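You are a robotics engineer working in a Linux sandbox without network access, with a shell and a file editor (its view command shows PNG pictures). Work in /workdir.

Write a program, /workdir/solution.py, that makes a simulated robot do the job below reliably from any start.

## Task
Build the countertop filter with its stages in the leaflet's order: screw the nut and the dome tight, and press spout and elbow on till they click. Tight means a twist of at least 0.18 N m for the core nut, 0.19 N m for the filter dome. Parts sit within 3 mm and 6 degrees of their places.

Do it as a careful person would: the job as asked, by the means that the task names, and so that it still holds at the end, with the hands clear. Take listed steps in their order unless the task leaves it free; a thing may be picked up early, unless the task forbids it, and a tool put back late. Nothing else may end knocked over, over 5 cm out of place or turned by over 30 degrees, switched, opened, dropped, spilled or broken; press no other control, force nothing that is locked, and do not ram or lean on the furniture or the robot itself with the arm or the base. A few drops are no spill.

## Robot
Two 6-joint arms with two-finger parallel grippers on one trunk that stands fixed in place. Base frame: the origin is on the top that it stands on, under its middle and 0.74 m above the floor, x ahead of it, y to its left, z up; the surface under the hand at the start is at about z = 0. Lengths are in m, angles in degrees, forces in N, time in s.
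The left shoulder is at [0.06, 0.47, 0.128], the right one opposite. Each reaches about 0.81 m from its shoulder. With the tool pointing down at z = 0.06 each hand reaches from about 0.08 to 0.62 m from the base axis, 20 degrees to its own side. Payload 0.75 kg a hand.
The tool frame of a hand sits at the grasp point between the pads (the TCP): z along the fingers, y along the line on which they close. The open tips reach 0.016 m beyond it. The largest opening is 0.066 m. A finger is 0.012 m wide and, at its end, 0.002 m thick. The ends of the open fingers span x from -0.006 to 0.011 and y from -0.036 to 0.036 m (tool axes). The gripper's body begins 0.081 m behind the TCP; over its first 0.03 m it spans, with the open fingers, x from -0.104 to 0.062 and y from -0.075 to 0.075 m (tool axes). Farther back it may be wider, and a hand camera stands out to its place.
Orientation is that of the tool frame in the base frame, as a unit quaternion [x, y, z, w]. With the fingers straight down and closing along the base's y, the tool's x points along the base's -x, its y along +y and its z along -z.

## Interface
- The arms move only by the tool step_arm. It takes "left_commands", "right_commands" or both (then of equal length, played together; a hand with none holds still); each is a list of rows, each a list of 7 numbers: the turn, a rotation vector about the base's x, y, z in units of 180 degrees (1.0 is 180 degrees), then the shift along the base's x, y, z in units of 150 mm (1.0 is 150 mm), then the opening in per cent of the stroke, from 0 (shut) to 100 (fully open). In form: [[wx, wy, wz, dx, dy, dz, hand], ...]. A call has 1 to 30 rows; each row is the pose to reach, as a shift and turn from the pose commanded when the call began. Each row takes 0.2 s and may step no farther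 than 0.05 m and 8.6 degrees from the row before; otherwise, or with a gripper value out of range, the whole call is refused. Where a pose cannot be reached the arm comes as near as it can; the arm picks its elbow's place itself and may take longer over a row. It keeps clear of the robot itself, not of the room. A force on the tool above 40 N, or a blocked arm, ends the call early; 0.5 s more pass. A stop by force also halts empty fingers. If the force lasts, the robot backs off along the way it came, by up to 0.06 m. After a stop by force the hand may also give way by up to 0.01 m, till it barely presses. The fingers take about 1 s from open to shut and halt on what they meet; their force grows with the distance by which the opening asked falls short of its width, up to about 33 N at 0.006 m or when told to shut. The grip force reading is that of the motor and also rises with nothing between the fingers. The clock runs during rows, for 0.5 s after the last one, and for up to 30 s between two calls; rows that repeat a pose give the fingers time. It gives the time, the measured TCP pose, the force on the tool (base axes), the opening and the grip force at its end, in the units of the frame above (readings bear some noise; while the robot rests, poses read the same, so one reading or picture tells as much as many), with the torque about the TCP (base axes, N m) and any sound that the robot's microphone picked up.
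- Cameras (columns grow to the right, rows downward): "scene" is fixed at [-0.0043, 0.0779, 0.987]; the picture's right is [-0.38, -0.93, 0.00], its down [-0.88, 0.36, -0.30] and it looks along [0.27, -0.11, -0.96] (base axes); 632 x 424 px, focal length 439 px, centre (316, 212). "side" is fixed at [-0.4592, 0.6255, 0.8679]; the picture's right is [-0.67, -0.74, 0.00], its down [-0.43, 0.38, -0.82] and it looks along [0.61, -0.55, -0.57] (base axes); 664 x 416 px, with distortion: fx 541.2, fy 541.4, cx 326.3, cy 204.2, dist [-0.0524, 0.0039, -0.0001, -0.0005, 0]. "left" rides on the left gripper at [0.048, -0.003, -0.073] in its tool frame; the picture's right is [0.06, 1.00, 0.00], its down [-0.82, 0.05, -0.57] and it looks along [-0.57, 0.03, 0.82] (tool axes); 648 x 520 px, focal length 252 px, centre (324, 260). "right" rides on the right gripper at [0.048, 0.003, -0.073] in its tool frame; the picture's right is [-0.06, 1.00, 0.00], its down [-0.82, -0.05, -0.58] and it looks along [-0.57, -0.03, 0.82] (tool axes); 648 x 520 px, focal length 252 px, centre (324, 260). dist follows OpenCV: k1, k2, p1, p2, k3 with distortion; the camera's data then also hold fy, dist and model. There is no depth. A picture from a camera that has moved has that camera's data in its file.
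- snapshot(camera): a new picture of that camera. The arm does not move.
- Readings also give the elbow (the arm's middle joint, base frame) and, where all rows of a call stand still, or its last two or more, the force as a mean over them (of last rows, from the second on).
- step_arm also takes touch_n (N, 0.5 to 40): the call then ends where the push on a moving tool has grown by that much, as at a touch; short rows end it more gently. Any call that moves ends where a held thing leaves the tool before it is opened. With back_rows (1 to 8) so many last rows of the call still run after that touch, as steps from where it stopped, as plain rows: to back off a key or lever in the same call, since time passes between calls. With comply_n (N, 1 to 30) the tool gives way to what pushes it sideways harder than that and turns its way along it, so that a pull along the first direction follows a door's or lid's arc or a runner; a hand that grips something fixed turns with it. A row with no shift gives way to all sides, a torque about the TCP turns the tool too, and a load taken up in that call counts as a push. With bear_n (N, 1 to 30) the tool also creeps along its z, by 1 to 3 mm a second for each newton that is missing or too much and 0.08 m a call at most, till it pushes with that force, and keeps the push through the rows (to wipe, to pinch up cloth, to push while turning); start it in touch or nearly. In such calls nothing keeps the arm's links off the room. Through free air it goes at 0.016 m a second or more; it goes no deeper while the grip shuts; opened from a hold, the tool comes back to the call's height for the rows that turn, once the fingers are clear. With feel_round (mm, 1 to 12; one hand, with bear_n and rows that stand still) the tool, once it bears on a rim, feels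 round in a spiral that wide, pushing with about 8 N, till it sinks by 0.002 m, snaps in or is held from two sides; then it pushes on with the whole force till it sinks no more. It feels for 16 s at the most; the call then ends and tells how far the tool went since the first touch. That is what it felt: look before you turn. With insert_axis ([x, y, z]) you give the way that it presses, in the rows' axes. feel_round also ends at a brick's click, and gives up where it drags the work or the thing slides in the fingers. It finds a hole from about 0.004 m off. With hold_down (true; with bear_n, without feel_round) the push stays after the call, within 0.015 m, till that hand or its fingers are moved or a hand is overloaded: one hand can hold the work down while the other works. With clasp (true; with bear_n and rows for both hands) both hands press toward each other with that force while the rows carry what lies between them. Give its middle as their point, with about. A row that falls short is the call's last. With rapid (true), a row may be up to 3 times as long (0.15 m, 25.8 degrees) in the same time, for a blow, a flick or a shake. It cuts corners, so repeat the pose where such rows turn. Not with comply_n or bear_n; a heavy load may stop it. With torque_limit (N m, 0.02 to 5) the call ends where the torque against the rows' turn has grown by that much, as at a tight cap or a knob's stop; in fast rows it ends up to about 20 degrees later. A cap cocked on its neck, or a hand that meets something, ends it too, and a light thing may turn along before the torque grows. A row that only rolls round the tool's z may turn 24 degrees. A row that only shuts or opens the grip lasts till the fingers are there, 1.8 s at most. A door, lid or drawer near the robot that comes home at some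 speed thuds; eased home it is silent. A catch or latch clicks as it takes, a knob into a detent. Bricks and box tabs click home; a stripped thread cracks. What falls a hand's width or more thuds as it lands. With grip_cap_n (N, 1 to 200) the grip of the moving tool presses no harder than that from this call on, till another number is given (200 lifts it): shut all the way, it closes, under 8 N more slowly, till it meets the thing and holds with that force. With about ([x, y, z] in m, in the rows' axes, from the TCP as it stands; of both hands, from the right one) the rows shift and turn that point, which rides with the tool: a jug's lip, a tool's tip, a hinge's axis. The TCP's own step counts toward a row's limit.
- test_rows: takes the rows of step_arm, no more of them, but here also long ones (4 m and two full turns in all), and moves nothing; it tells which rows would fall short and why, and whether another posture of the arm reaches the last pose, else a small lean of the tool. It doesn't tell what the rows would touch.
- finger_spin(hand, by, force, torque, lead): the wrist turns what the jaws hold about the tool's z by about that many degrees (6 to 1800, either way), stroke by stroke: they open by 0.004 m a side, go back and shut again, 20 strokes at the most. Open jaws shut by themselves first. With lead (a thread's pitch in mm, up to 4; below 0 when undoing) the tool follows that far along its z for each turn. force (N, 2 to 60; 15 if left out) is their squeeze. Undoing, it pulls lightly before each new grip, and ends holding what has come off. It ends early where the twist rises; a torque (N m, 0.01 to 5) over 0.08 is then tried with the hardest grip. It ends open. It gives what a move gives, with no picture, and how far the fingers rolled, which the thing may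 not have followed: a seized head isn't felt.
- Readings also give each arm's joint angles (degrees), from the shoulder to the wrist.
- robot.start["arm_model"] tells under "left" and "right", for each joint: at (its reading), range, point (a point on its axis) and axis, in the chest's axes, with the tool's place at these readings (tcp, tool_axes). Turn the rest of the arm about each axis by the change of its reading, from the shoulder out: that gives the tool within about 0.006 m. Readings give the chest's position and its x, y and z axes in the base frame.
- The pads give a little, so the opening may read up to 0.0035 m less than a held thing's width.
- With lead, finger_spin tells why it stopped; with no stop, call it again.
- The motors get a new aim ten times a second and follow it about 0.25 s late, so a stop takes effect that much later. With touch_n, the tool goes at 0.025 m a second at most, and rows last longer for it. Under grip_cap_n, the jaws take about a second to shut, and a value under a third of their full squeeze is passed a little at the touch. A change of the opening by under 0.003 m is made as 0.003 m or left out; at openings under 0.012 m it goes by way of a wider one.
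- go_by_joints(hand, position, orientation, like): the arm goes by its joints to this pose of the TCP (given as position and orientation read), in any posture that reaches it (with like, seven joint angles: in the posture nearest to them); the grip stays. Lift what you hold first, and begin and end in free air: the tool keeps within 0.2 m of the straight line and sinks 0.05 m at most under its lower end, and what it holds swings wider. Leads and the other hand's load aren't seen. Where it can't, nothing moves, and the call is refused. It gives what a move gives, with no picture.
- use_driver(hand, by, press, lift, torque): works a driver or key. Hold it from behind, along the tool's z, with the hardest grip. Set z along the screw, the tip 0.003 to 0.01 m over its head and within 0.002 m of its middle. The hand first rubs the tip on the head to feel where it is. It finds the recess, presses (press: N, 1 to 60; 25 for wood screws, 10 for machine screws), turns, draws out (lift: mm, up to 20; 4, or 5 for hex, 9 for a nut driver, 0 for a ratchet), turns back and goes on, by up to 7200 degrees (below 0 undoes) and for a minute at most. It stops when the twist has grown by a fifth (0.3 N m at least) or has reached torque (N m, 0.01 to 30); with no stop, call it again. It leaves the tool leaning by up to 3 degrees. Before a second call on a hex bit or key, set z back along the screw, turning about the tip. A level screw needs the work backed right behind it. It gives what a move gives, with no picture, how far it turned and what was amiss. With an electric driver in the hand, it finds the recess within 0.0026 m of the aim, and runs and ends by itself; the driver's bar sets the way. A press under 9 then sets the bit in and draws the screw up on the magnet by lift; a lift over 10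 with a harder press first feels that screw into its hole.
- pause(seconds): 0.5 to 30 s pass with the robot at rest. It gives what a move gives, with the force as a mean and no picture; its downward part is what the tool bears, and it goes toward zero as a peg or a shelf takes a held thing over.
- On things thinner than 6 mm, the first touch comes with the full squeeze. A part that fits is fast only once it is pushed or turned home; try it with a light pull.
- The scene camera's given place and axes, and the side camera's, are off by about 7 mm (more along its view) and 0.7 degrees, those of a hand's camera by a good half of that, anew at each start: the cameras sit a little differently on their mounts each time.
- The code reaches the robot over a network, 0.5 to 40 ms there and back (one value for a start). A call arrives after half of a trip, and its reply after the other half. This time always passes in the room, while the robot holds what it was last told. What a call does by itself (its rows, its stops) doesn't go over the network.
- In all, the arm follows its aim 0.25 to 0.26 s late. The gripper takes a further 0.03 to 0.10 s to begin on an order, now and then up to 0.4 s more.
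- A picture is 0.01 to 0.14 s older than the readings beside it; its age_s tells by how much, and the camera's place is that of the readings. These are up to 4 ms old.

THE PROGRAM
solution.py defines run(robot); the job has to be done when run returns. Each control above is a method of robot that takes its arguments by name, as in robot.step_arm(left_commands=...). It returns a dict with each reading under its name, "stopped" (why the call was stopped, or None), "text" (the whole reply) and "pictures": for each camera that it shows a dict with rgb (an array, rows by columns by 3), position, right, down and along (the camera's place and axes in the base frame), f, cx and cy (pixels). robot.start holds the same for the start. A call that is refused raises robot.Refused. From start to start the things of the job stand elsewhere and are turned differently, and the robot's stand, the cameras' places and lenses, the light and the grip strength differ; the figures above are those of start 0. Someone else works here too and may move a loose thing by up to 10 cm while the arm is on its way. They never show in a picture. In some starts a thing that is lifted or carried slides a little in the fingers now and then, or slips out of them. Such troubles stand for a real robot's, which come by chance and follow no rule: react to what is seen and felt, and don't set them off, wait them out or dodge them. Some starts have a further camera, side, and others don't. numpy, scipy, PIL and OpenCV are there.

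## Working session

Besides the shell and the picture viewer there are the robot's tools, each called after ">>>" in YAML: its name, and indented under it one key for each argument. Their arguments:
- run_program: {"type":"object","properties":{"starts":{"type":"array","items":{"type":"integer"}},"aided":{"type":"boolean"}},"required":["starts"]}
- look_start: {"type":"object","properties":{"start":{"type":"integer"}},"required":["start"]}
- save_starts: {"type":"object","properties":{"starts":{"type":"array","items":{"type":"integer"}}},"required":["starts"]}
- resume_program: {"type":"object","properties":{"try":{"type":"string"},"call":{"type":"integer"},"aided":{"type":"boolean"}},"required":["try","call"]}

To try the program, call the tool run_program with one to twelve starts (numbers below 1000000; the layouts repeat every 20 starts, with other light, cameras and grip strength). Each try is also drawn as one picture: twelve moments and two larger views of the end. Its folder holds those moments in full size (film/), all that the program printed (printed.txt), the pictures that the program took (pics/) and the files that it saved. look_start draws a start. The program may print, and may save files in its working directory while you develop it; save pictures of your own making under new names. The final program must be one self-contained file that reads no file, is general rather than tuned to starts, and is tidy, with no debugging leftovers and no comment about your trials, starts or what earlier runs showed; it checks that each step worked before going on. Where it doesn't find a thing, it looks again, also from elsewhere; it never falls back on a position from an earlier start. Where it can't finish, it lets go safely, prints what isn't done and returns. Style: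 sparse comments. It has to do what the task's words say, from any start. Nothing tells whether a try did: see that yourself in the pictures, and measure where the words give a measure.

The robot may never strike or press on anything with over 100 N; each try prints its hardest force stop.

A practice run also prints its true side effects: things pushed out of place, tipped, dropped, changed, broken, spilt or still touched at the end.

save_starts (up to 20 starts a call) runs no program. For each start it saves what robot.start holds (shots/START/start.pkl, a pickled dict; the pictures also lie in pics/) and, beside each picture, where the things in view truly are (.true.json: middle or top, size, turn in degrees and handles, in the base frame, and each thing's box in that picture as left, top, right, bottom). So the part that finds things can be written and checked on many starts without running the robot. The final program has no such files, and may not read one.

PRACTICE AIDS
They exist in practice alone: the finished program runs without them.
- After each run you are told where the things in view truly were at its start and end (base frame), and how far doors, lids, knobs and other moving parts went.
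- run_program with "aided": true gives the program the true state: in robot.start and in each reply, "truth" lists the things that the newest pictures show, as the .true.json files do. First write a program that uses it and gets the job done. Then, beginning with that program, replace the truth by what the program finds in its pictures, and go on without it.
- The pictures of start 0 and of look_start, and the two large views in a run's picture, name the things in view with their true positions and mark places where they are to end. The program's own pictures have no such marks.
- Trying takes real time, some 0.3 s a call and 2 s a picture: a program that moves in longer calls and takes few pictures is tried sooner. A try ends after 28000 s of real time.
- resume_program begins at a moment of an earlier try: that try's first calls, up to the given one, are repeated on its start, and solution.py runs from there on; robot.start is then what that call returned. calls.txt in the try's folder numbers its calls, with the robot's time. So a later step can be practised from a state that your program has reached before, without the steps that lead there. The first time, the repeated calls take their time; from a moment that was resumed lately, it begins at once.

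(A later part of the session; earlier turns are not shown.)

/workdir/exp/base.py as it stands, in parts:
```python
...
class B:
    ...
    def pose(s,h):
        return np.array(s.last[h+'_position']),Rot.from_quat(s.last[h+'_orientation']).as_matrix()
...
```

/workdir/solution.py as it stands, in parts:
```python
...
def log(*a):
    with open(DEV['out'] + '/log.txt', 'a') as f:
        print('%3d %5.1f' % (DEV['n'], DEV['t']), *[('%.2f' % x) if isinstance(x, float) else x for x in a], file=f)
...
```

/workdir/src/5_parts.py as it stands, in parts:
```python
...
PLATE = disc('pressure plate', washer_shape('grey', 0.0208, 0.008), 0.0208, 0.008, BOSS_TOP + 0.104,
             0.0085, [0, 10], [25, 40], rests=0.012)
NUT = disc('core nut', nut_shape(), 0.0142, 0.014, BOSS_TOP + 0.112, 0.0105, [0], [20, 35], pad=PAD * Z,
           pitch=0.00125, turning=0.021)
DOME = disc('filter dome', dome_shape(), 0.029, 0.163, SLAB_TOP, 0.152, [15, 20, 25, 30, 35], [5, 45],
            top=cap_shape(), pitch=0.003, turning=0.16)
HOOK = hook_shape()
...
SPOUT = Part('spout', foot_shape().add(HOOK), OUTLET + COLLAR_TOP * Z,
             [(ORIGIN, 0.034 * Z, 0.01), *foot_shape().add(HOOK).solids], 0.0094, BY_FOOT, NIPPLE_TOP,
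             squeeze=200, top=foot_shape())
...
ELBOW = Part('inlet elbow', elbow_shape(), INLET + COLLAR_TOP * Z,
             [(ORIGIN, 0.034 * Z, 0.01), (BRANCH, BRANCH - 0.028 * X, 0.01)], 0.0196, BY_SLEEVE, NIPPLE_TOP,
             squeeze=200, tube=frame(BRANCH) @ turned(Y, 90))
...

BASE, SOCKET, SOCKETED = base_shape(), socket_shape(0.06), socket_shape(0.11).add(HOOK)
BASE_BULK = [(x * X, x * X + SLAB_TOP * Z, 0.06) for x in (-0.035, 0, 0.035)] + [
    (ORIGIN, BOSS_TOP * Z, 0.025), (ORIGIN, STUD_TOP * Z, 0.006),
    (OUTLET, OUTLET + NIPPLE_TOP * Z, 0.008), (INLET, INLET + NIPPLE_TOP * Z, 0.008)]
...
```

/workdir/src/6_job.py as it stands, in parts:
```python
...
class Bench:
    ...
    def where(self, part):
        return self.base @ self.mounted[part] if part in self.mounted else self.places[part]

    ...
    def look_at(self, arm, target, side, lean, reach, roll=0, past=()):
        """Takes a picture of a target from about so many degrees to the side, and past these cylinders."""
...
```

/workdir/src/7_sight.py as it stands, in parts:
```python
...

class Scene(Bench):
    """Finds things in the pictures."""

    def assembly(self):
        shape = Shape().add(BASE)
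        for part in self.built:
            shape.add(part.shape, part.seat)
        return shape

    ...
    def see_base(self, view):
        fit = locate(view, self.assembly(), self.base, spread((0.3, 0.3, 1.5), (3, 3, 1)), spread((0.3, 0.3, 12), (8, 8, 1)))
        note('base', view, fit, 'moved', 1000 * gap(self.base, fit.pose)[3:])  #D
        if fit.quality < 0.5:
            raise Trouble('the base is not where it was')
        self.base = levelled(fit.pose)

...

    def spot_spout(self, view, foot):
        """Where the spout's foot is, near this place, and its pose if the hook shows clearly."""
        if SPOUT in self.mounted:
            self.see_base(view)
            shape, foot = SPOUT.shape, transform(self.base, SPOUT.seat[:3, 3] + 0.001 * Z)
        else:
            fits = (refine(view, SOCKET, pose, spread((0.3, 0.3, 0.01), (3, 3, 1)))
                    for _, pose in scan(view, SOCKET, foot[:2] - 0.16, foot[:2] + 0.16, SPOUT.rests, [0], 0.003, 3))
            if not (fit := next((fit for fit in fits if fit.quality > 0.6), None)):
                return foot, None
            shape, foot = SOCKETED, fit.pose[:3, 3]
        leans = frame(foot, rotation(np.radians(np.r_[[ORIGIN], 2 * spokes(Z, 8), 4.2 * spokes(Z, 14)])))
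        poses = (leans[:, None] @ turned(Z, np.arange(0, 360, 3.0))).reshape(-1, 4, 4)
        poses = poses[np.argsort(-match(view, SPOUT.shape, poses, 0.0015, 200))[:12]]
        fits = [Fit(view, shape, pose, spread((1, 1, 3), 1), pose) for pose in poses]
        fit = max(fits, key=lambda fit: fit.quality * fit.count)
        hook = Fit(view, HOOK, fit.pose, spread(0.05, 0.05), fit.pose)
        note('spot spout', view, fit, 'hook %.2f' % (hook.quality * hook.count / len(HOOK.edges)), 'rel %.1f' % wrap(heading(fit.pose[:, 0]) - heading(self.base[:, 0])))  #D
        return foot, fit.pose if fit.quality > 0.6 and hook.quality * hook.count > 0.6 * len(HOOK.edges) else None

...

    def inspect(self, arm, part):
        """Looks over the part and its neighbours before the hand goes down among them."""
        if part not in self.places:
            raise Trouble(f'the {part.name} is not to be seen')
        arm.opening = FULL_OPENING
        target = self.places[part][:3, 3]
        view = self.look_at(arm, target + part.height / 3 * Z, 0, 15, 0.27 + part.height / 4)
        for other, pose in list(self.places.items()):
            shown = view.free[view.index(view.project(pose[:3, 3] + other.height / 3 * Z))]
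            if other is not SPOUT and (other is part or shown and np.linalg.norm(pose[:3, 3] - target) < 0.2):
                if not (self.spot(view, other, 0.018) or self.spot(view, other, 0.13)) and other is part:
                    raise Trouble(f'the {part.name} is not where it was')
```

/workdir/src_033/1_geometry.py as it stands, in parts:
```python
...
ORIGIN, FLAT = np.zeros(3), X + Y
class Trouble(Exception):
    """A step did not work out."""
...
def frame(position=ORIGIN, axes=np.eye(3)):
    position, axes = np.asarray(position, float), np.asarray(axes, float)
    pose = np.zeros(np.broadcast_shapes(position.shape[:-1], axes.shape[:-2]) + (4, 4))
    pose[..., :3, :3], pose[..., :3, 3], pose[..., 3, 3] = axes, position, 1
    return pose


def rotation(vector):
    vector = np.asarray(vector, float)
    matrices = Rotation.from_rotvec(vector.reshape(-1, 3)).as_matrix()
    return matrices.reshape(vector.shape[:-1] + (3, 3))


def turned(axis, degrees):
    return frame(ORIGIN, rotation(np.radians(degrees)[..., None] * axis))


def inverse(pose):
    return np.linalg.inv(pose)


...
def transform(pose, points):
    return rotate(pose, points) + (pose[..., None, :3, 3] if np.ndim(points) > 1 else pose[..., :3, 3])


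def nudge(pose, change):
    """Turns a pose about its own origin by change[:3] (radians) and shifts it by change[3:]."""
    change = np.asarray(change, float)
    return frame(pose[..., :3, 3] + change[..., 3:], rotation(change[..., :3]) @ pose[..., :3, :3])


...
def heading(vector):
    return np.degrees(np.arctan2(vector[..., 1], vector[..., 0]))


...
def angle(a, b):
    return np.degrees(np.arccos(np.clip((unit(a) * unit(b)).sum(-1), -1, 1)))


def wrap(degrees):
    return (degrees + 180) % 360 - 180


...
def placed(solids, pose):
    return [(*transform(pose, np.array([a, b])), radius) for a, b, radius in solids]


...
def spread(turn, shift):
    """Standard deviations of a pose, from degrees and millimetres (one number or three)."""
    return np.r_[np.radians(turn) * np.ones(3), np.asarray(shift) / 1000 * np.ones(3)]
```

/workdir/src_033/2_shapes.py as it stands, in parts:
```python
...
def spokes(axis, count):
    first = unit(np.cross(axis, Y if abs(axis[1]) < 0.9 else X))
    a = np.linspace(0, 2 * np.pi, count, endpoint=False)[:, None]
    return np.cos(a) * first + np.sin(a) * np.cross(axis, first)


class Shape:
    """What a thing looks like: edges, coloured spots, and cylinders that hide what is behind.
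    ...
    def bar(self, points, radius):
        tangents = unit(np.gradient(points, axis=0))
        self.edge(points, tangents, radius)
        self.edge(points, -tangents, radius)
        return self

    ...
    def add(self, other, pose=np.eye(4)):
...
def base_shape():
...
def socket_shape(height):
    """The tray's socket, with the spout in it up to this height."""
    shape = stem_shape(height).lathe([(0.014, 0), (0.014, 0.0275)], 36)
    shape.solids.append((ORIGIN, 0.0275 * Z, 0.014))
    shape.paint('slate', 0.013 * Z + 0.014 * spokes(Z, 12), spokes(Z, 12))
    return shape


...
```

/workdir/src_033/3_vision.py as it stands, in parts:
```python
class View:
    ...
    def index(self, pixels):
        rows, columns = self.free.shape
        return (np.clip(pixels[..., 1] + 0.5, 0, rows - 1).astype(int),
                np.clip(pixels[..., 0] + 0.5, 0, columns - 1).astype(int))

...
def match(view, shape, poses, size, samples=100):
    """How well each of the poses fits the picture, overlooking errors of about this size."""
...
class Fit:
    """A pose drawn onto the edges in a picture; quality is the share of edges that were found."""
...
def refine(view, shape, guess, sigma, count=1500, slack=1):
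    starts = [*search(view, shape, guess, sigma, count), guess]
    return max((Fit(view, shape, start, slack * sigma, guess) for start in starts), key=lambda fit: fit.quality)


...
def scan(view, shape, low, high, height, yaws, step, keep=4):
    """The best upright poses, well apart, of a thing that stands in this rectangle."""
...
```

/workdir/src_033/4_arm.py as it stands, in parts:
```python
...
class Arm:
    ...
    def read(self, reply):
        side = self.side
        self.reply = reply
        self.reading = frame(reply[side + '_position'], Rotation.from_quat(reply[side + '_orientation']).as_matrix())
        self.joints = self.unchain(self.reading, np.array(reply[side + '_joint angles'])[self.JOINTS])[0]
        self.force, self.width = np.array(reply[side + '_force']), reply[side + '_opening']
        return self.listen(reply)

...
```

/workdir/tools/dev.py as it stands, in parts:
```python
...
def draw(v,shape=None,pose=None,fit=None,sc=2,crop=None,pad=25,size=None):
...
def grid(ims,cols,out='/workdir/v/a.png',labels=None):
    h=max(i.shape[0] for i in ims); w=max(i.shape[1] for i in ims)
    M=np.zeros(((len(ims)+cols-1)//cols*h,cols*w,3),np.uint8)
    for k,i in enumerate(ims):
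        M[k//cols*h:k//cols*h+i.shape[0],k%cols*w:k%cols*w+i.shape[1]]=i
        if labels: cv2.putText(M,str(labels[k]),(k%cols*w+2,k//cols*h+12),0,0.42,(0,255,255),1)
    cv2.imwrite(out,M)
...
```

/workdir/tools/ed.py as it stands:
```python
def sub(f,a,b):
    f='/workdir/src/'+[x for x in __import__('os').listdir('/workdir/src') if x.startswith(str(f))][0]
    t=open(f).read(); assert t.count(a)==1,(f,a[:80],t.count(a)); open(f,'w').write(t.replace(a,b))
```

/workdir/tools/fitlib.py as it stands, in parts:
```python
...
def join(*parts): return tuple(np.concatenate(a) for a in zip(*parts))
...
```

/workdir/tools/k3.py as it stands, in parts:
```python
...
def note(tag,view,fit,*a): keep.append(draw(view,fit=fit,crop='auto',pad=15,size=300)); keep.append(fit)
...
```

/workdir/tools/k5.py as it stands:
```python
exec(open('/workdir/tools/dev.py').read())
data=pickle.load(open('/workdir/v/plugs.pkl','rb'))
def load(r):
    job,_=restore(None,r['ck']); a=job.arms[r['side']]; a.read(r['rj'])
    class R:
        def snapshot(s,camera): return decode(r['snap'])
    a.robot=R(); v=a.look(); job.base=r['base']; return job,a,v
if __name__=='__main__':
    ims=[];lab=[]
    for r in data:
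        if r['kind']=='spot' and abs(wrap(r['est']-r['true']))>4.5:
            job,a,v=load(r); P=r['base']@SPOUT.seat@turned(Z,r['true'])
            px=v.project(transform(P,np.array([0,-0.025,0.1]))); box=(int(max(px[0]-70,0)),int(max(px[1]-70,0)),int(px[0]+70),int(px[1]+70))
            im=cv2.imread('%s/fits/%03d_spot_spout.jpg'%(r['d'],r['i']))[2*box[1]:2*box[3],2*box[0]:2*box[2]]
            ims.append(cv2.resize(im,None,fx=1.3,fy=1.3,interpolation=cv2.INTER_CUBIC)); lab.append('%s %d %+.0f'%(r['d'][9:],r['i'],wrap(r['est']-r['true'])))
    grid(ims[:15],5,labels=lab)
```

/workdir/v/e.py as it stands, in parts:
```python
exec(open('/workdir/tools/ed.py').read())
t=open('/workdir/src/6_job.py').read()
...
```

View /workdir/v/a.png

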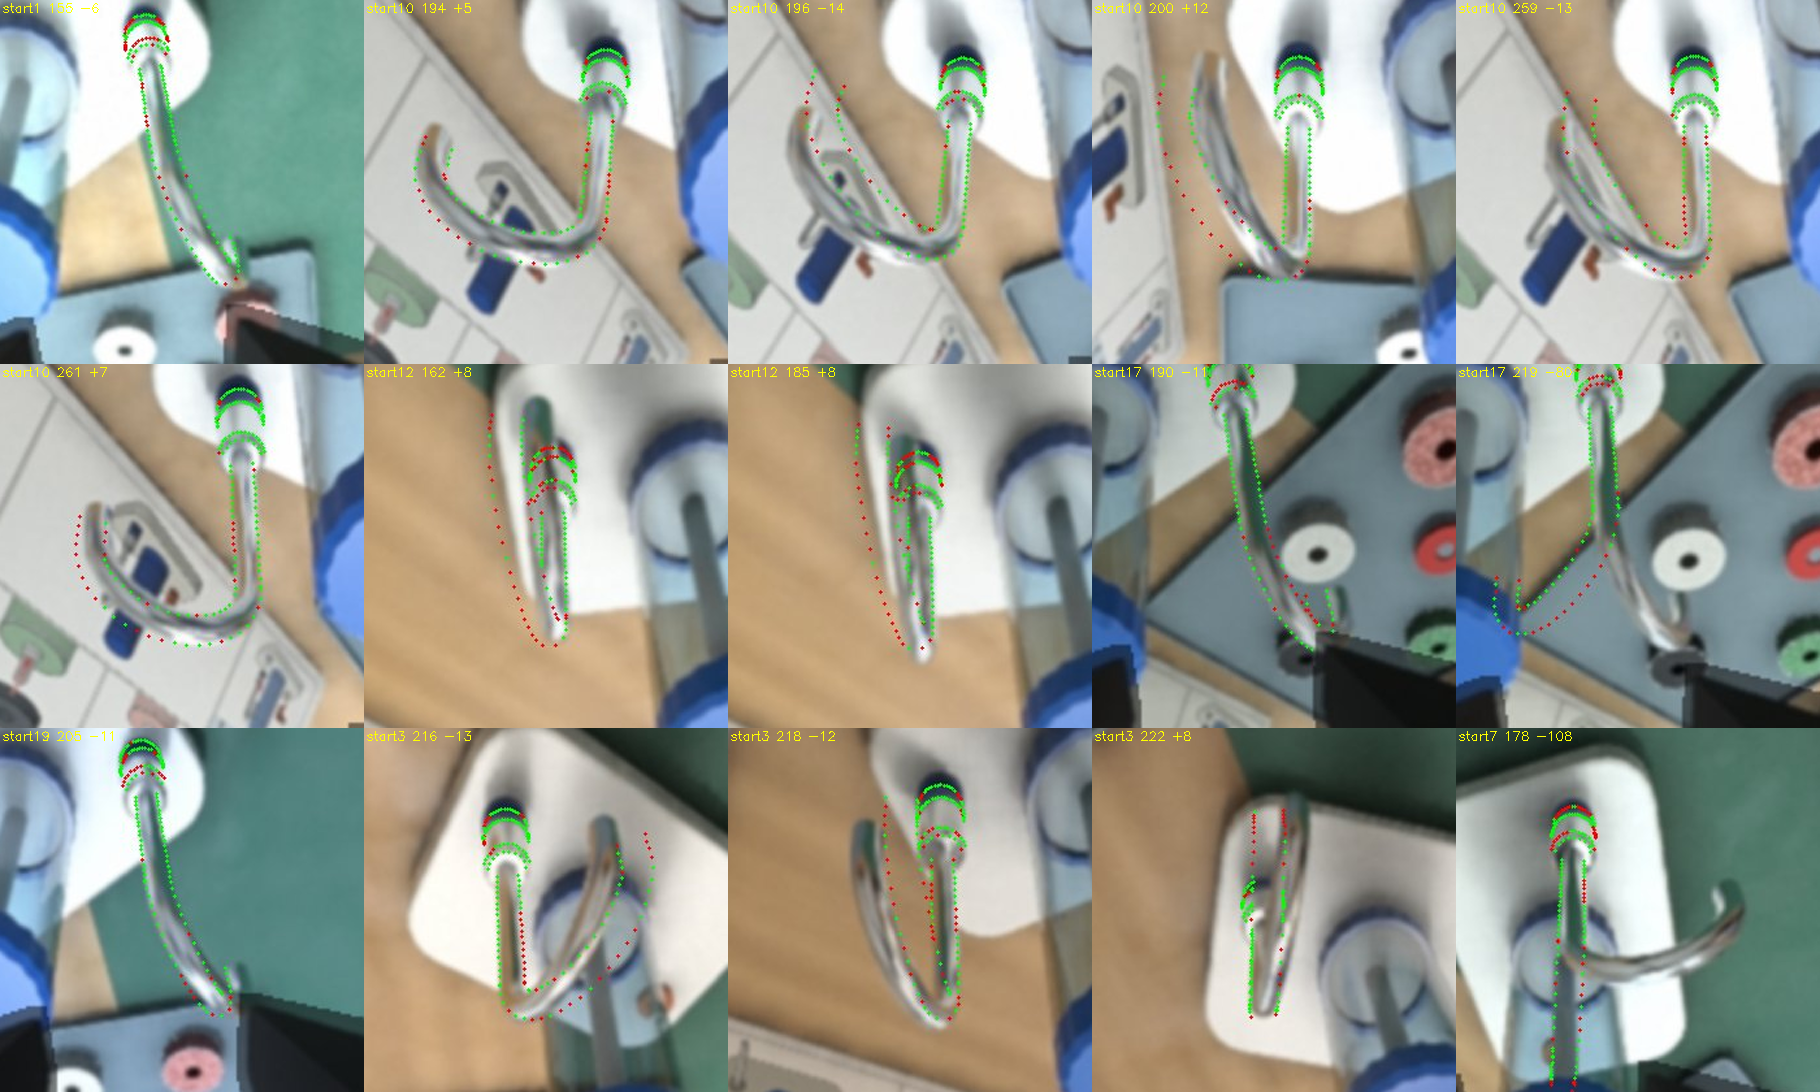

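```bash
cd /workdir; cat > tools/k6.py <<'E'
exec(open('/workdir/tools/k5.py').read().split("if __name__")[0])
import collections
G=collections.OrderedDict()
for r in data:
    if r['kind']=='spot': G.setdefault((r['d'],r['group']),[]).append(r)
UP=Shape().add(HOOK).bar(np.arange(0.04,0.11,0.004)[:,None]*Z,0.0046)
def joint(seen,shape=UP):
    rnd=np.random.default_rng(0)
    def best(poses,size,k):
        s=sum(match(v,shape,frame(f)@poses,size,120) for v,f in seen); o=np.argsort(-s)[:k]; return poses[o],s[o[0]]/len(seen)
    leans=np.array([turned(X,a)@turned(Y,b) for a in (0,1.5,3,4.5) for b in (-1.5,0,1.5)])
    poses=(turned(Z,np.arange(0,360,2.0))[:,None]@leans).reshape(-1,4,4)
    poses,s=best(poses,0.003,20)
    for size,k,sc in((0.002,8,1),(0.001,1,0.4)):
        trials=nudge(poses[rnd.integers(len(poses),size=1500)],sc*rnd.normal(size=(1500,6))*spread((0.8,0.8,2),(0.4,0.4,1)))
        poses,s=best(trials,size,k)
    return poses[0],s
t0=time.process_time()
for key,rs in G.items():
    seen=[]
    for r in rs:
        job,a,v=load(r); seen.append((v,transform(r['base'],SPOUT.seat[:3,3]+0.001*Z)))
    by=np.mean([heading(r['base'][:,0]) for r in rs]); true=rs[0]['true']
    single=[joint([s]) for s in seen]
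    out='%s t%d single '%(key[0][9:],rs[0]['tilt'])+' '.join('%+.0f(%.2f)'%(wrap(heading(p[:,0])-by-true),s) for p,s in single)
    for n in (2,3):
        if len(seen)>=n:
            p,s=joint(seen[:n]); fits=[Fit(v,SPOUT.shape,frame(f)@p,spread((0.5,0.5,1.5),0.7),frame(f)@p) for v,f in seen[:n]]
            out+=' | j%d %+.1f(%.2f) '%(n,wrap(heading(p[:,0])-by-true),s)+' '.join('%+.1f'%wrap(heading(f.pose[:,0])-by-true) for f in fits)
    print(out,(np.degrees(turned(Z,-heading(p[:,0]))[:2,:2]@p[:2,2])).round(1),flush=True)
print(time.process_time()-t0)
E
python3 tools/k6.py
```

```text
start1 t5 single +5(0.71) -5(0.64) -3(0.71) | j2 -0.4(0.65) -0.7 -0.1 | j3 -1.0(0.65) -0.9 -0.3 -1.8 [ 1.8 -3.8]
start1 t0 single +5(0.68) -0(0.60) | j2 -1.4(0.62) -0.8 -0.7 [0.2 0.1]
start10 t5 single -1(0.55) +2(0.56) -1(0.58) -2(0.55) -1(0.54) +1(0.57) | j2 +3.0(0.54) +2.5 +2.7 | j3 +1.0(0.54) +0.8 +0.3 -0.5 [ 0.2 -4.9]
start10 t0 single -5(0.48) -18(0.39) +151(0.60) -166(0.45) -1(0.51) -12(0.51) +3(0.54) -10(0.59) | j2 +1.9(0.42) +2.1 +2.1 | j3 +1.7(0.45) +1.9 +2.0 +0.5 [-0.   0.8]
start12 t5 single -1(0.74) -3(0.62) +1(0.62) | j2 -2.5(0.64) -1.3 -0.4 | j3 -1.3(0.61) -1.0 +0.0 -0.9 [-0.2 -4.8]
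start12 t0 single +1(0.71) +32(0.69) +0(0.64) +6(0.64) +1(0.69) | j2 -0.5(0.68) -1.1 +0.9 | j3 +0.4(0.66) -0.7 +1.0 +0.5 [-0.5  0.4]
start13 t5 single +1(0.56) -0(0.59) | j2 +1.2(0.56) +0.3 +0.3 [ 0.7 -4.2]
start13 t0 single +1(0.54) +6(0.44) | j2 +0.9(0.48) +0.4 +0.8 [0.2 1. ]
start16 t5 single +8(0.62) -175(0.49) | j2 +9.1(0.46) +9.2 +10.2 [ 0.9 -4.2]
start16 t0 single -3(0.59) +0(0.47) | j2 -2.0(0.52) -1.0 -0.2 [0.7 0.6]
start17 t5 single -2(0.60) +0(0.59) -1(0.64) | j2 -0.8(0.58) -0.2 -0.0 | j3 +0.6(0.58) +0.7 +0.1 -0.0 [ 1.1 -4.7]
start17 t0 single +137(0.55) -175(0.59) -2(0.59) | j2 +0.4(0.53) +0.5 +0.5 | j3 -1.1(0.54) -1.8 -0.3 -0.6 [-0.2 -0.3]
start19 t5 single -2(0.73) -1(0.70) -5(0.70) | j2 -1.3(0.70) -1.4 -0.6 | j3 -1.3(0.68) -1.4 -0.6 -2.3 [ 0.9 -4.2]
start19 t0 single -3(0.71) +0(0.66) | j2 -0.9(0.66) -1.2 -0.2 [-0.1  0.1]
start2 t5 single +1(0.56) +1(0.62) | j2 -0.0(0.56) -0.1 +0.0 [ 0.1 -4. ]
start2 t0 single -0(0.71) +1(0.62) | j2 -0.5(0.65) -1.0 -0.1 [-0.1  0.2]
start3 t5 single -9(0.66) -1(0.65) | j2 +0.1(0.64) +0.4 +0.7 [-1.2 -4.7]
start3 t0 single -3(0.62) +32(0.71) +1(0.59) +1(0.67) -0(0.73) -0(0.71) | j2 +0.4(0.65) -0.7 +0.8 | j3 +0.4(0.63) -0.6 +0.8 +0.0 [-0.2  0.4]
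start6 t5 single +1(0.62) -2(0.62) | j2 +0.3(0.59) +0.7 +0.4 [ 2.  -2.9]
start6 t0 single +2(0.67) -2(0.67) | j2 +0.8(0.62) +0.7 +0.2 [0.1 0.1]
start7 t5 single +4(0.60) +6(0.65) | j2 +5.1(0.59) +4.2 +5.9 [ 0.8 -4.6]
start7 t0 single -5(0.53) +7(0.70) +0(0.76) | j2 -0.7(0.59) -0.7 -0.6 | j3 -1.0(0.62) -0.5 -0.4 +1.3 [0.7 0.6]
start8 t5 single +1(0.63) +0(0.65) +2(0.57) -0(0.58) | j2 +0.2(0.63) +1.2 -0.4 | j3 +0.5(0.60) +1.0 -0.6 +0.6 [-0.5 -4.8]
start8 t0 single +2(0.65) +0(0.62) +2(0.60) +2(0.64) +1(0.54) | j2 +1.3(0.63) +0.6 +0.9 | j3 +1.3(0.62) +0.6 +0.9 +1.9 [-0.4 -0.2]
26.583154305
```

```bash
cd /workdir; sed -i 's/    leans=np.array(\[turned(X,a).*/    leans=frame(ORIGIN,rotation(np.radians(np.r_[[ORIGIN],1.5*spokes(Z,6),3*spokes(Z,12),4.5*spokes(Z,18)])))/' tools/k6.py; python3 tools/k6.py | cut -d'|' -f1,2,3 | sed 's/([0-9.]*)//g'
```

```text
start1 t5 single -1 -5 -4 | j2 -0.3 -0.6 +0.1 | j3 -1.5 -1.0 -0.5 -2.2 [ 2.  -3.6]
start1 t0 single +5 -1 | j2 -0.4 -0.4 -0.3 [-0.2  0.2]
start10 t5 single -1 +2 -2 -1 -0 +2 | j2 +2.1 +1.8 +1.6 | j3 -0.7 -1.4 -1.3 -2.0 [ 1.1 -4.9]
start10 t0 single +170 -16 +152 -170 -2 -11 -3 -10 | j2 +3.1 +2.8 +2.3 | j3 +1.4 +2.0 +2.1 +0.6 [-0.4  1.2]
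start12 t5 single -1 -4 -1 | j2 -1.7 -1.1 +0.1 | j3 -0.4 -0.8 +0.5 +0.8 [-0.7 -3.9]
start12 t0 single -1 +32 +1 +3 +2 | j2 -0.7 -1.2 +0.7 | j3 +0.4 -0.7 +1.0 +0.5 [-0.5  0.4]
start13 t5 single +0 -1 | j2 -0.3 -0.1 -0.3 [ 0.5 -4.1]
start13 t0 single +1 -166 | j2 +1.5 +1.4 +0.9 [0.2 1. ]
start16 t5 single +8 -175 | j2 +10.3 +9.6 +10.6 [ 0.4 -4.2]
start16 t0 single -3 +1 | j2 -2.9 -2.6 -1.5 [0.9 0.1]
start17 t5 single -7 +0 -2 | j2 -0.1 +0.5 +0.1 | j3 -0.1 +0.1 +0.0 +0.1 [ 1.2 -4.1]
start17 t0 single -6 +4 -1 | j2 -0.0 +0.4 +0.7 | j3 -1.3 +0.0 -0.4 -0.6 [-0.1  0. ]
start19 t5 single -1 -0 -4 | j2 -1.8 -1.5 -0.7 | j3 -1.3 -1.0 -0.2 -1.4 [-0.1 -4.5]
start19 t0 single -3 -1 | j2 +0.2 -1.2 +0.4 [-0.5  0.5]
start2 t5 single +0 +1 | j2 -0.0 +0.2 +0.1 [-0.3 -3.9]
start2 t0 single -0 +1 | j2 -0.4 -0.7 -0.2 [-0.1  0.6]
start3 t5 single -9 -2 | j2 -0.3 +0.3 +0.4 [-0.7 -4.5]
start3 t0 single +3 +32 +1 +1 -1 +9 | j2 -2.2 -1.8 +0.5 | j3 +1.3 -0.5 +0.9 +1.6 [-0.5  0.3]
start6 t5 single +0 -1 | j2 -0.4 +0.5 +0.3 [ 2.3 -3.7]
start6 t0 single +1 -3 | j2 +0.6 +0.9 +0.5 [-0.8 -0. ]
start7 t5 single +4 +6 | j2 +5.2 +5.3 +6.4 [ 1.4 -4.7]
start7 t0 single -106 +7 -1 | j2 -2.1 -0.8 -0.6 | j3 -1.4 -0.6 -0.4 -0.5 [0.4 0.2]
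start8 t5 single +2 +1 +0 -0 | j2 +0.2 +1.2 -0.5 | j3 +0.3 +1.1 -0.4 +0.8 [-0.8 -4.5]
start8 t0 single +2 -0 +1 +2 +0 | j2 +1.2 +2.1 +0.8 | j3 +1.3 +0.6 +0.9 +1.9 [-0.4 -0.2]
41.213721074
```

```bash
cd /workdir; cat > tools/k7.py <<'E'
exec(open('/workdir/tools/k6.py').read().split("t0=time")[0])
ims=[];lab=[]
for key,rs in G.items():
    if key[0][9:] in('start16','start7') and rs[0]['tilt']==5:
        seen=[(load(r)[2],transform(r['base'],SPOUT.seat[:3,3]+0.001*Z)) for r in rs]
        p,s=joint(seen)
        for r,(v,f) in zip(rs,seen):
            print(r['i'],r['true'],r['est'],heading(r['base'][:,0]),f)
            fit=Fit(v,SPOUT.shape,frame(f)@p,spread((0.5,0.5,1.5),0.7),frame(f)@p)
            ims.append(draw(v,fit=fit,crop='auto',size=400))
            os.system("grep -h '^%3d.*\\(spot\\|base q\\)' %s/log.txt"%(r['i'],r['d']))
grid(ims,4)
E
python3 tools/k7.py | sed 's/  */ /g'
```

```text
201 341.7 base q 0.82 n 327 c 0.48 [369.77 -52.28 0.06] tilt [0.43 0.08] yaw 96.5 moved [-1.37 -1.17 -0.76]
201 341.7 spot spout q 0.85 n 164 c 0.18 [382.91 11.72 30.78] tilt [4.17 2.61] yaw 101.7 hook 0.72 rel 5.2
203 344.0 base q 0.79 n 295 c 0.44 [369.85 -52.46 -0.18] tilt [0.37 0.14] yaw 96.5 moved [ 0.08 -0.18 -0.24]
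203 344.0 spot spout q 0.76 n 166 c 0.21 [382.72 12.1 30.43] tilt [4.12 2.22] yaw 101.3 hook 0.63 rel 4.8
152 244.1 base q 0.83 n 322 c 0.22 [240.35 -33.43 0.22] tilt [0.24 0.26] yaw -118.0 moved [ 0.03 -0.44 -0.22]
152 244.1 spot spout q 0.75 n 159 c 0.13 [194.15 -77.96 30.97] tilt [-4.21 -2.18] yaw -114.2 hook 0.65 rel 3.8
154 247.4 base q 0.79 n 353 c 0.23 [241.06 -33.5 0.46] tilt [0.14 0.29] yaw -117.9 moved [ 0.7 -0.07 0.24]
154 247.4 spot spout q 0.76 n 167 c 0.14 [194.54 -77.97 31.09] tilt [-4.16 -2.38] yaw -114.0 hook 0.80 rel 3.9
201 6.0 5.199999999999989 96.5 [0.38 0.01 0.03]
203 6.0 4.800000000000011 96.5 [0.38 0.01 0.03]
152 4.0 3.8000000000000114 -118.00000000000001 [ 0.19 -0.08 0.03]
154 4.0 3.900000000000034 -117.90000000000005 [ 0.19 -0.08 0.03]
```

View /workdir/v/a.png

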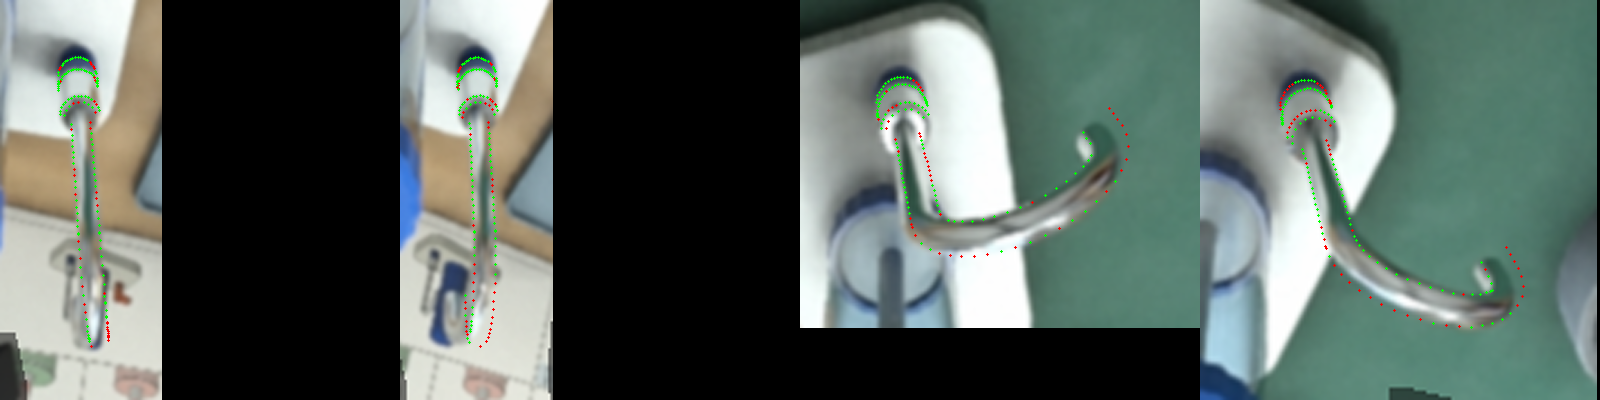

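```bash
cd /workdir; cat > tools/k8.py <<'E'
exec(open('/workdir/tools/k6.py').read().split("def joint")[0])
LEANS=frame(ORIGIN,rotation(np.radians(np.r_[[ORIGIN],1.5*spokes(Z,6),3*spokes(Z,12),4.5*spokes(Z,18)])))
POSES=(turned(Z,np.arange(0,360,2.0))[:,None]@LEANS).reshape(-1,4,4)
def joint(seen,keep=30):
    s=sum(sc for v,f,sc in seen)
    out=[]
    for p in POSES[np.argsort(-s)[:keep]]:
        fits=[Fit(v,SPOUT.shape,frame(f)@p,spread((1,1,2),1),frame(f)@p) for v,f,_ in seen]
        hooks=[Fit(v,HOOK,fit.pose,spread(0.05,0.05),fit.pose) for fit,(v,_,_) in zip(fits,seen)]
        yaws=wrap(np.array([heading(f.pose[:,0]) for f in fits])-heading(p[:,0]))
        out.append((np.mean([f.quality*f.count for f in fits])/165,np.mean([h.quality*h.count for h in hooks])/len(HOOK.edges),heading(p[:,0])+yaws.mean(),yaws.std()))
    return np.array(out)
R={}
for key,rs in G.items():
    seen=[]
    for r in rs:
        job,a,v=load(r); f=transform(r['base'],SPOUT.seat[:3,3]+0.001*Z); seen.append((v,f,match(v,UP,frame(f)@POSES,0.002,120)))
    by=np.mean([heading(r['base'][:,0]) for r in rs]); true=rs[0]['true']
    out='%s t%d'%(key[0][9:],rs[0]['tilt'])
    for idx in [(0,1),(0,1,2),(1,2),(2,3),(1,2,3),(3,4,5)]:
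        if len(seen)>max(idx):
            o=joint([seen[k] for k in idx]); o[:,2]=wrap(o[:,2]-by-true); R[key,idx]=o
            m=o[:,0]+0.5*o[:,1]-0.02*o[:,3]; b=m.argmax(); rival=m[np.abs(wrap(o[:,2]-o[b,2]))>3]
            out+=' | %s %+.1f q%.2f h%.2f lead %.2f'%(''.join(map(str,idx)),o[b,2],o[b,0],o[b,1],m[b]-rival.max() if len(rival) else 1)
    print(out,flush=True)
pickle.dump(R,open('/workdir/v/joint.pkl','wb'))
E
time python3 tools/k8.py
```

```text
start1 t5 | 01 -0.2 q0.82 h0.84 lead 0.16 | 012 -0.8 q0.82 h0.83 lead 0.10 | 12 -1.2 q0.83 h0.80 lead 0.07
start1 t0 | 01 -1.4 q0.69 h0.80 lead 0.11
start10 t5 | 01 -2.4 q0.85 h0.69 lead 0.05 | 012 -2.7 q0.85 h0.68 lead 0.03 | 12 -3.3 q0.86 h0.69 lead 0.04 | 23 -0.7 q0.88 h0.71 lead 0.06 | 123 -0.5 q0.86 h0.68 lead 0.07 | 345 -1.3 q0.85 h0.72 lead 0.05
start10 t0 | 01 -0.1 q0.79 h0.60 lead 0.01 | 012 -0.5 q0.81 h0.64 lead 0.03 | 12 -0.8 q0.82 h0.65 lead 0.04 | 23 -1.0 q0.81 h0.66 lead 0.09 | 123 -0.8 q0.80 h0.62 lead 0.04 | 345 -1.2 q0.80 h0.62 lead 0.04
start12 t5 | 01 +0.6 q0.62 h0.71 lead 0.11 | 012 -0.3 q0.66 h0.64 lead 0.15 | 12 +0.5 q0.75 h0.63 lead 0.13
start12 t0 | 01 +0.2 q0.62 h0.66 lead 0.10 | 012 +0.6 q0.64 h0.63 lead 0.05 | 12 +1.4 q0.71 h0.65 lead 0.09 | 23 -0.8 q0.73 h0.70 lead 0.00 | 123 -0.2 q0.72 h0.68 lead 0.07
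start13 t5 | 01 -0.8 q0.84 h0.66 lead 0.05
start13 t0 | 01 +0.5 q0.83 h0.68 lead 0.05
start16 t5 | 01 -1.0 q0.80 h0.68 lead 0.17
start16 t0 | 01 -1.2 q0.75 h0.76 lead 0.14
start17 t5 | 01 +0.3 q0.82 h0.65 lead 0.14 | 012 +0.3 q0.82 h0.66 lead 0.14 | 12 -0.1 q0.84 h0.71 lead 0.24
start17 t0 | 01 +1.1 q0.84 h0.69 lead 0.09 | 012 +1.1 q0.83 h0.69 lead 0.11 | 12 +1.4 q0.84 h0.70 lead 0.11
start19 t5 | 01 -0.7 q0.86 h0.82 lead 0.14 | 012 -1.0 q0.85 h0.80 lead 0.10 | 12 -0.9 q0.84 h0.73 lead 0.09
start19 t0 | 01 -0.2 q0.80 h0.82 lead 0.08
start2 t5 | 01 +0.0 q0.79 h0.83 lead 0.20
start2 t0 | 01 -0.2 q0.88 h0.86 lead 0.18
start3 t5 | 01 +0.1 q0.73 h0.64 lead 0.15
start3 t0 | 01 +1.3 q0.70 h0.67 lead 0.10 | 012 +1.6 q0.71 h0.65 lead 0.09 | 12 +1.7 q0.78 h0.65 lead 0.11 | 23 -1.4 q0.80 h0.72 lead 0.05 | 123 -0.7 q0.79 h0.70 lead 0.06 | 345 +0.6 q0.71 h0.75 lead 0.09
start6 t5 | 01 +0.5 q0.68 h0.69 lead 0.12
start6 t0 | 01 -0.0 q0.71 h0.68 lead 0.04
start7 t5 | 01 -0.2 q0.77 h0.73 lead 0.17
start7 t0 | 01 +0.0 q0.71 h0.73 lead 0.09 | 012 +1.1 q0.75 h0.73 lead 0.10 | 12 +0.8 q0.78 h0.74 lead 0.10
start8 t5 | 01 -1.4 q0.75 h0.66 lead 0.08 | 012 -1.5 q0.74 h0.64 lead 0.09 | 12 -1.4 q0.73 h0.66 lead 0.12 | 23 +0.3 q0.75 h0.68 lead 0.17 | 123 -1.0 q0.75 h0.67 lead 0.14
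start8 t0 | 01 +0.0 q0.79 h0.67 lead 0.13 | 012 +0.2 q0.78 h0.64 lead 0.13 | 12 +0.5 q0.76 h0.70 lead 0.15 | 23 +0.9 q0.76 h0.65 lead 0.14 | 123 +0.6 q0.78 h0.69 lead 0.18
real	2m23.700s
user	2m22.462s
sys	0m0.337s
```

```bash
cd /workdir; python3 - <<'E'
exec(open('/workdir/tools/ed.py').read())
s=open('/workdir/src/7_sight.py').read()
a=s.index("    def spot_spout("); b=s.index("    def inspect(")
s=s[:a]+'''    def spot_foot(self, view, foot):
        """Where the spout's foot is: on the base, or in a socket near this place."""
        if SPOUT in self.mounted:
            self.see_base(view)
            return transform(self.base, SPOUT.seat[:3, 3] + 0.001 * Z)
        for _, pose in scan(view, SOCKET, foot[:2] - 0.16, foot[:2] + 0.16, SPOUT.rests, [0], 0.003, 3):
            if (fit := refine(view, SOCKET, pose, spread((0.3, 0.3, 0.01), (3, 3, 1)))).quality > 0.6:
                return fit.pose[:3, 3]
        raise Trouble('the spout is not to be seen')

    def see_spout(self, arm):
        """Looks from several sides, till the pictures together leave no doubt about the way the hook points.

        The spout is too thin for the scene camera. Loose, it stands among the parts that go on last.
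        """
        if SPOUT in (*self.places, *self.mounted):
            foot = self.where(SPOUT)[:3, 3]
        else:
            near = [pose for part, pose in self.places.items() if part in (PLATE, NUT, DOME, ELBOW)]
            foot = np.mean(near or [self.taken_from], axis=0)[:3, 3]
        dome = placed(DOME.bulk, self.where(DOME)) if DOME in (*self.places, *self.mounted) else ()
        shape = SPOUT.shape if SPOUT in self.mounted else SOCKETED
        seen, scores, pose = [], 0, None
        for side, lean in ((-20, 25), (20, 25), (-50, 30), (50, 30), (0, 10), (0, 40)):
            try:
                view = self.look_at(arm, foot + 0.11 * Z, side, lean, 0.26, past=dome)
                foot = self.spot_foot(view, foot)
            except Trouble as trouble:
                log('   see spout:', trouble)  #D
                continue
            seen.append((view, frame(foot)))
            scores += match(view, UPPER_SPOUT, frame(foot) @ STANCES, 0.002, 120)
            if len(seen) > 1:
                pose, lead = fit_spout(seen, shape, STANCES[np.argsort(-scores)[:30]])
                if pose is not None and lead > 0.1 - 0.02 * len(seen):
                    break
        if pose is None:
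            raise Trouble('the spout is not to be seen')
        if SPOUT in self.mounted:
            self.mounted[SPOUT] = inverse(self.base) @ pose
        else:
            self.places[SPOUT] = pose

'''+s[b:]
s=s.replace('''class Scene(Bench):''','''# The ways in which the spout may be turned and lean while it is loose.
LEANS = np.concatenate([1.5 * ring * spokes(Z, max(6 * ring, 1)) for ring in range(4)])
STANCES = (turned(Z, np.arange(0, 360, 2.0))[:, None] @ turned(LEANS, 1.0)).reshape(-1, 4, 4)


def fit_spout(seen, shape, stances):
    """The pose that fits all views best, and its lead over others in which the hook points elsewhere."""
    results = []
    for stance in stances:
        fits = [Fit(view, shape, foot @ stance, spread((1, 1, 2), 1), foot @ stance) for view, foot in seen]
        hooks = [Fit(view, HOOK, fit.pose, spread(0.05, 0.05), fit.pose) for (view, _), fit in zip(seen, fits)]
        whole, hook = (np.mean([fit.quality * fit.count for fit in some]) for some in (fits, hooks))
        yaws = wrap(heading(np.array([fit.pose[:, 0] for fit in fits])) - heading(fits[-1].pose[:, 0]))
        merit = whole / 165 + hook / len(HOOK.edges) / 2 - yaws.std() / 50
        results.append((merit, hook / len(HOOK.edges), fits[-1].pose @ turned(Z, yaws.mean()), fits))
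    merit, hook, pose, fits = max(results, key=lambda result: result[0])
    rival = max((other[0] for other in results if angle(other[2][:3, 0], pose[:3, 0]) > 3.5), default=0)
    note('spot spout', seen[-1][0], fits[-1], 'hook %.2f lead %.2f' % (hook, merit - rival), heading(np.array([f.pose[:, 0] for f in fits])))  #D
    return pose if hook > 0.55 else None, merit - rival


class Scene(Bench):''')
s=s.replace("fits[-1].pose @ turned(Z, yaws.mean()), fits))\n    merit, hook, pose, fits = max(results, key=lambda result: result[0])\n",
 "fits[-1].pose @ turned(Z, yaws.mean())))\n        results[-1] += (fits,)  #D\n    merit, hook, pose = max(results, key=lambda result: result[0])[:3]\n    fits = max(results, key=lambda result: result[0])[3]  #D\n")
open('/workdir/src/7_sight.py','w').write(s)
sub(5,"BASE, SOCKET, SOCKETED = base_shape(), socket_shape(0.06), socket_shape(0.11).add(HOOK)\n","BASE, SOCKET, SOCKETED = base_shape(), socket_shape(0.06), socket_shape(0.11).add(HOOK)\nUPPER_SPOUT = Shape().add(HOOK).bar(np.arange(0.04, 0.11, 0.004)[:, None] * Z, 0.0046)\n")
E
cat > tools/k9.py <<'E'
exec(open('/workdir/tools/k5.py').read().split("if __name__")[0])
ims=[];lab=[]
for r in data:
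    if r['name']=='inlet elbow' and 40<r['az']<150 and r['tilt']==0 and abs(r['true'])<5:
        job,a,v=load(r); P=r['base']@ELBOW.seat@turned(Z,r['true'])
        f=refine(v,ELBOW.shape,P,spread((0.05,0.05,0.05),1.5))
        print(r['d'],r['i'],1000*(inverse(P)@f.pose)[:3,3])
        ims.append(draw(v,fit=f,crop='auto',pad=14,size=440)); lab.append('%s %d %+.0f'%(r['d'][9:],r['i'],wrap(r['est']-r['true'])))
grid(ims[:12],4,labels=lab)
E
python3 tools/k9.py
```

```text
runs/033_start1 241 [ 0.36 -0.19  0.23]
runs/033_start13 233 [ 0.46 -0.45  0.14]
runs/033_start19 347 [ 0.29 -0.31 -0.31]
runs/033_start2 265 [ 0.32 -0.09  1.73]
runs/033_start2 267 [ 0.15 -0.62  1.85]
runs/033_start2 283 [-0.01 -0.31  0.27]
runs/033_start6 250 [-0.35 -0.11  1.43]
runs/033_start7 300 [ 0.56 -1.4  -0.94]
runs/033_start8 238 [ 1.12 -0.53  1.31]
```

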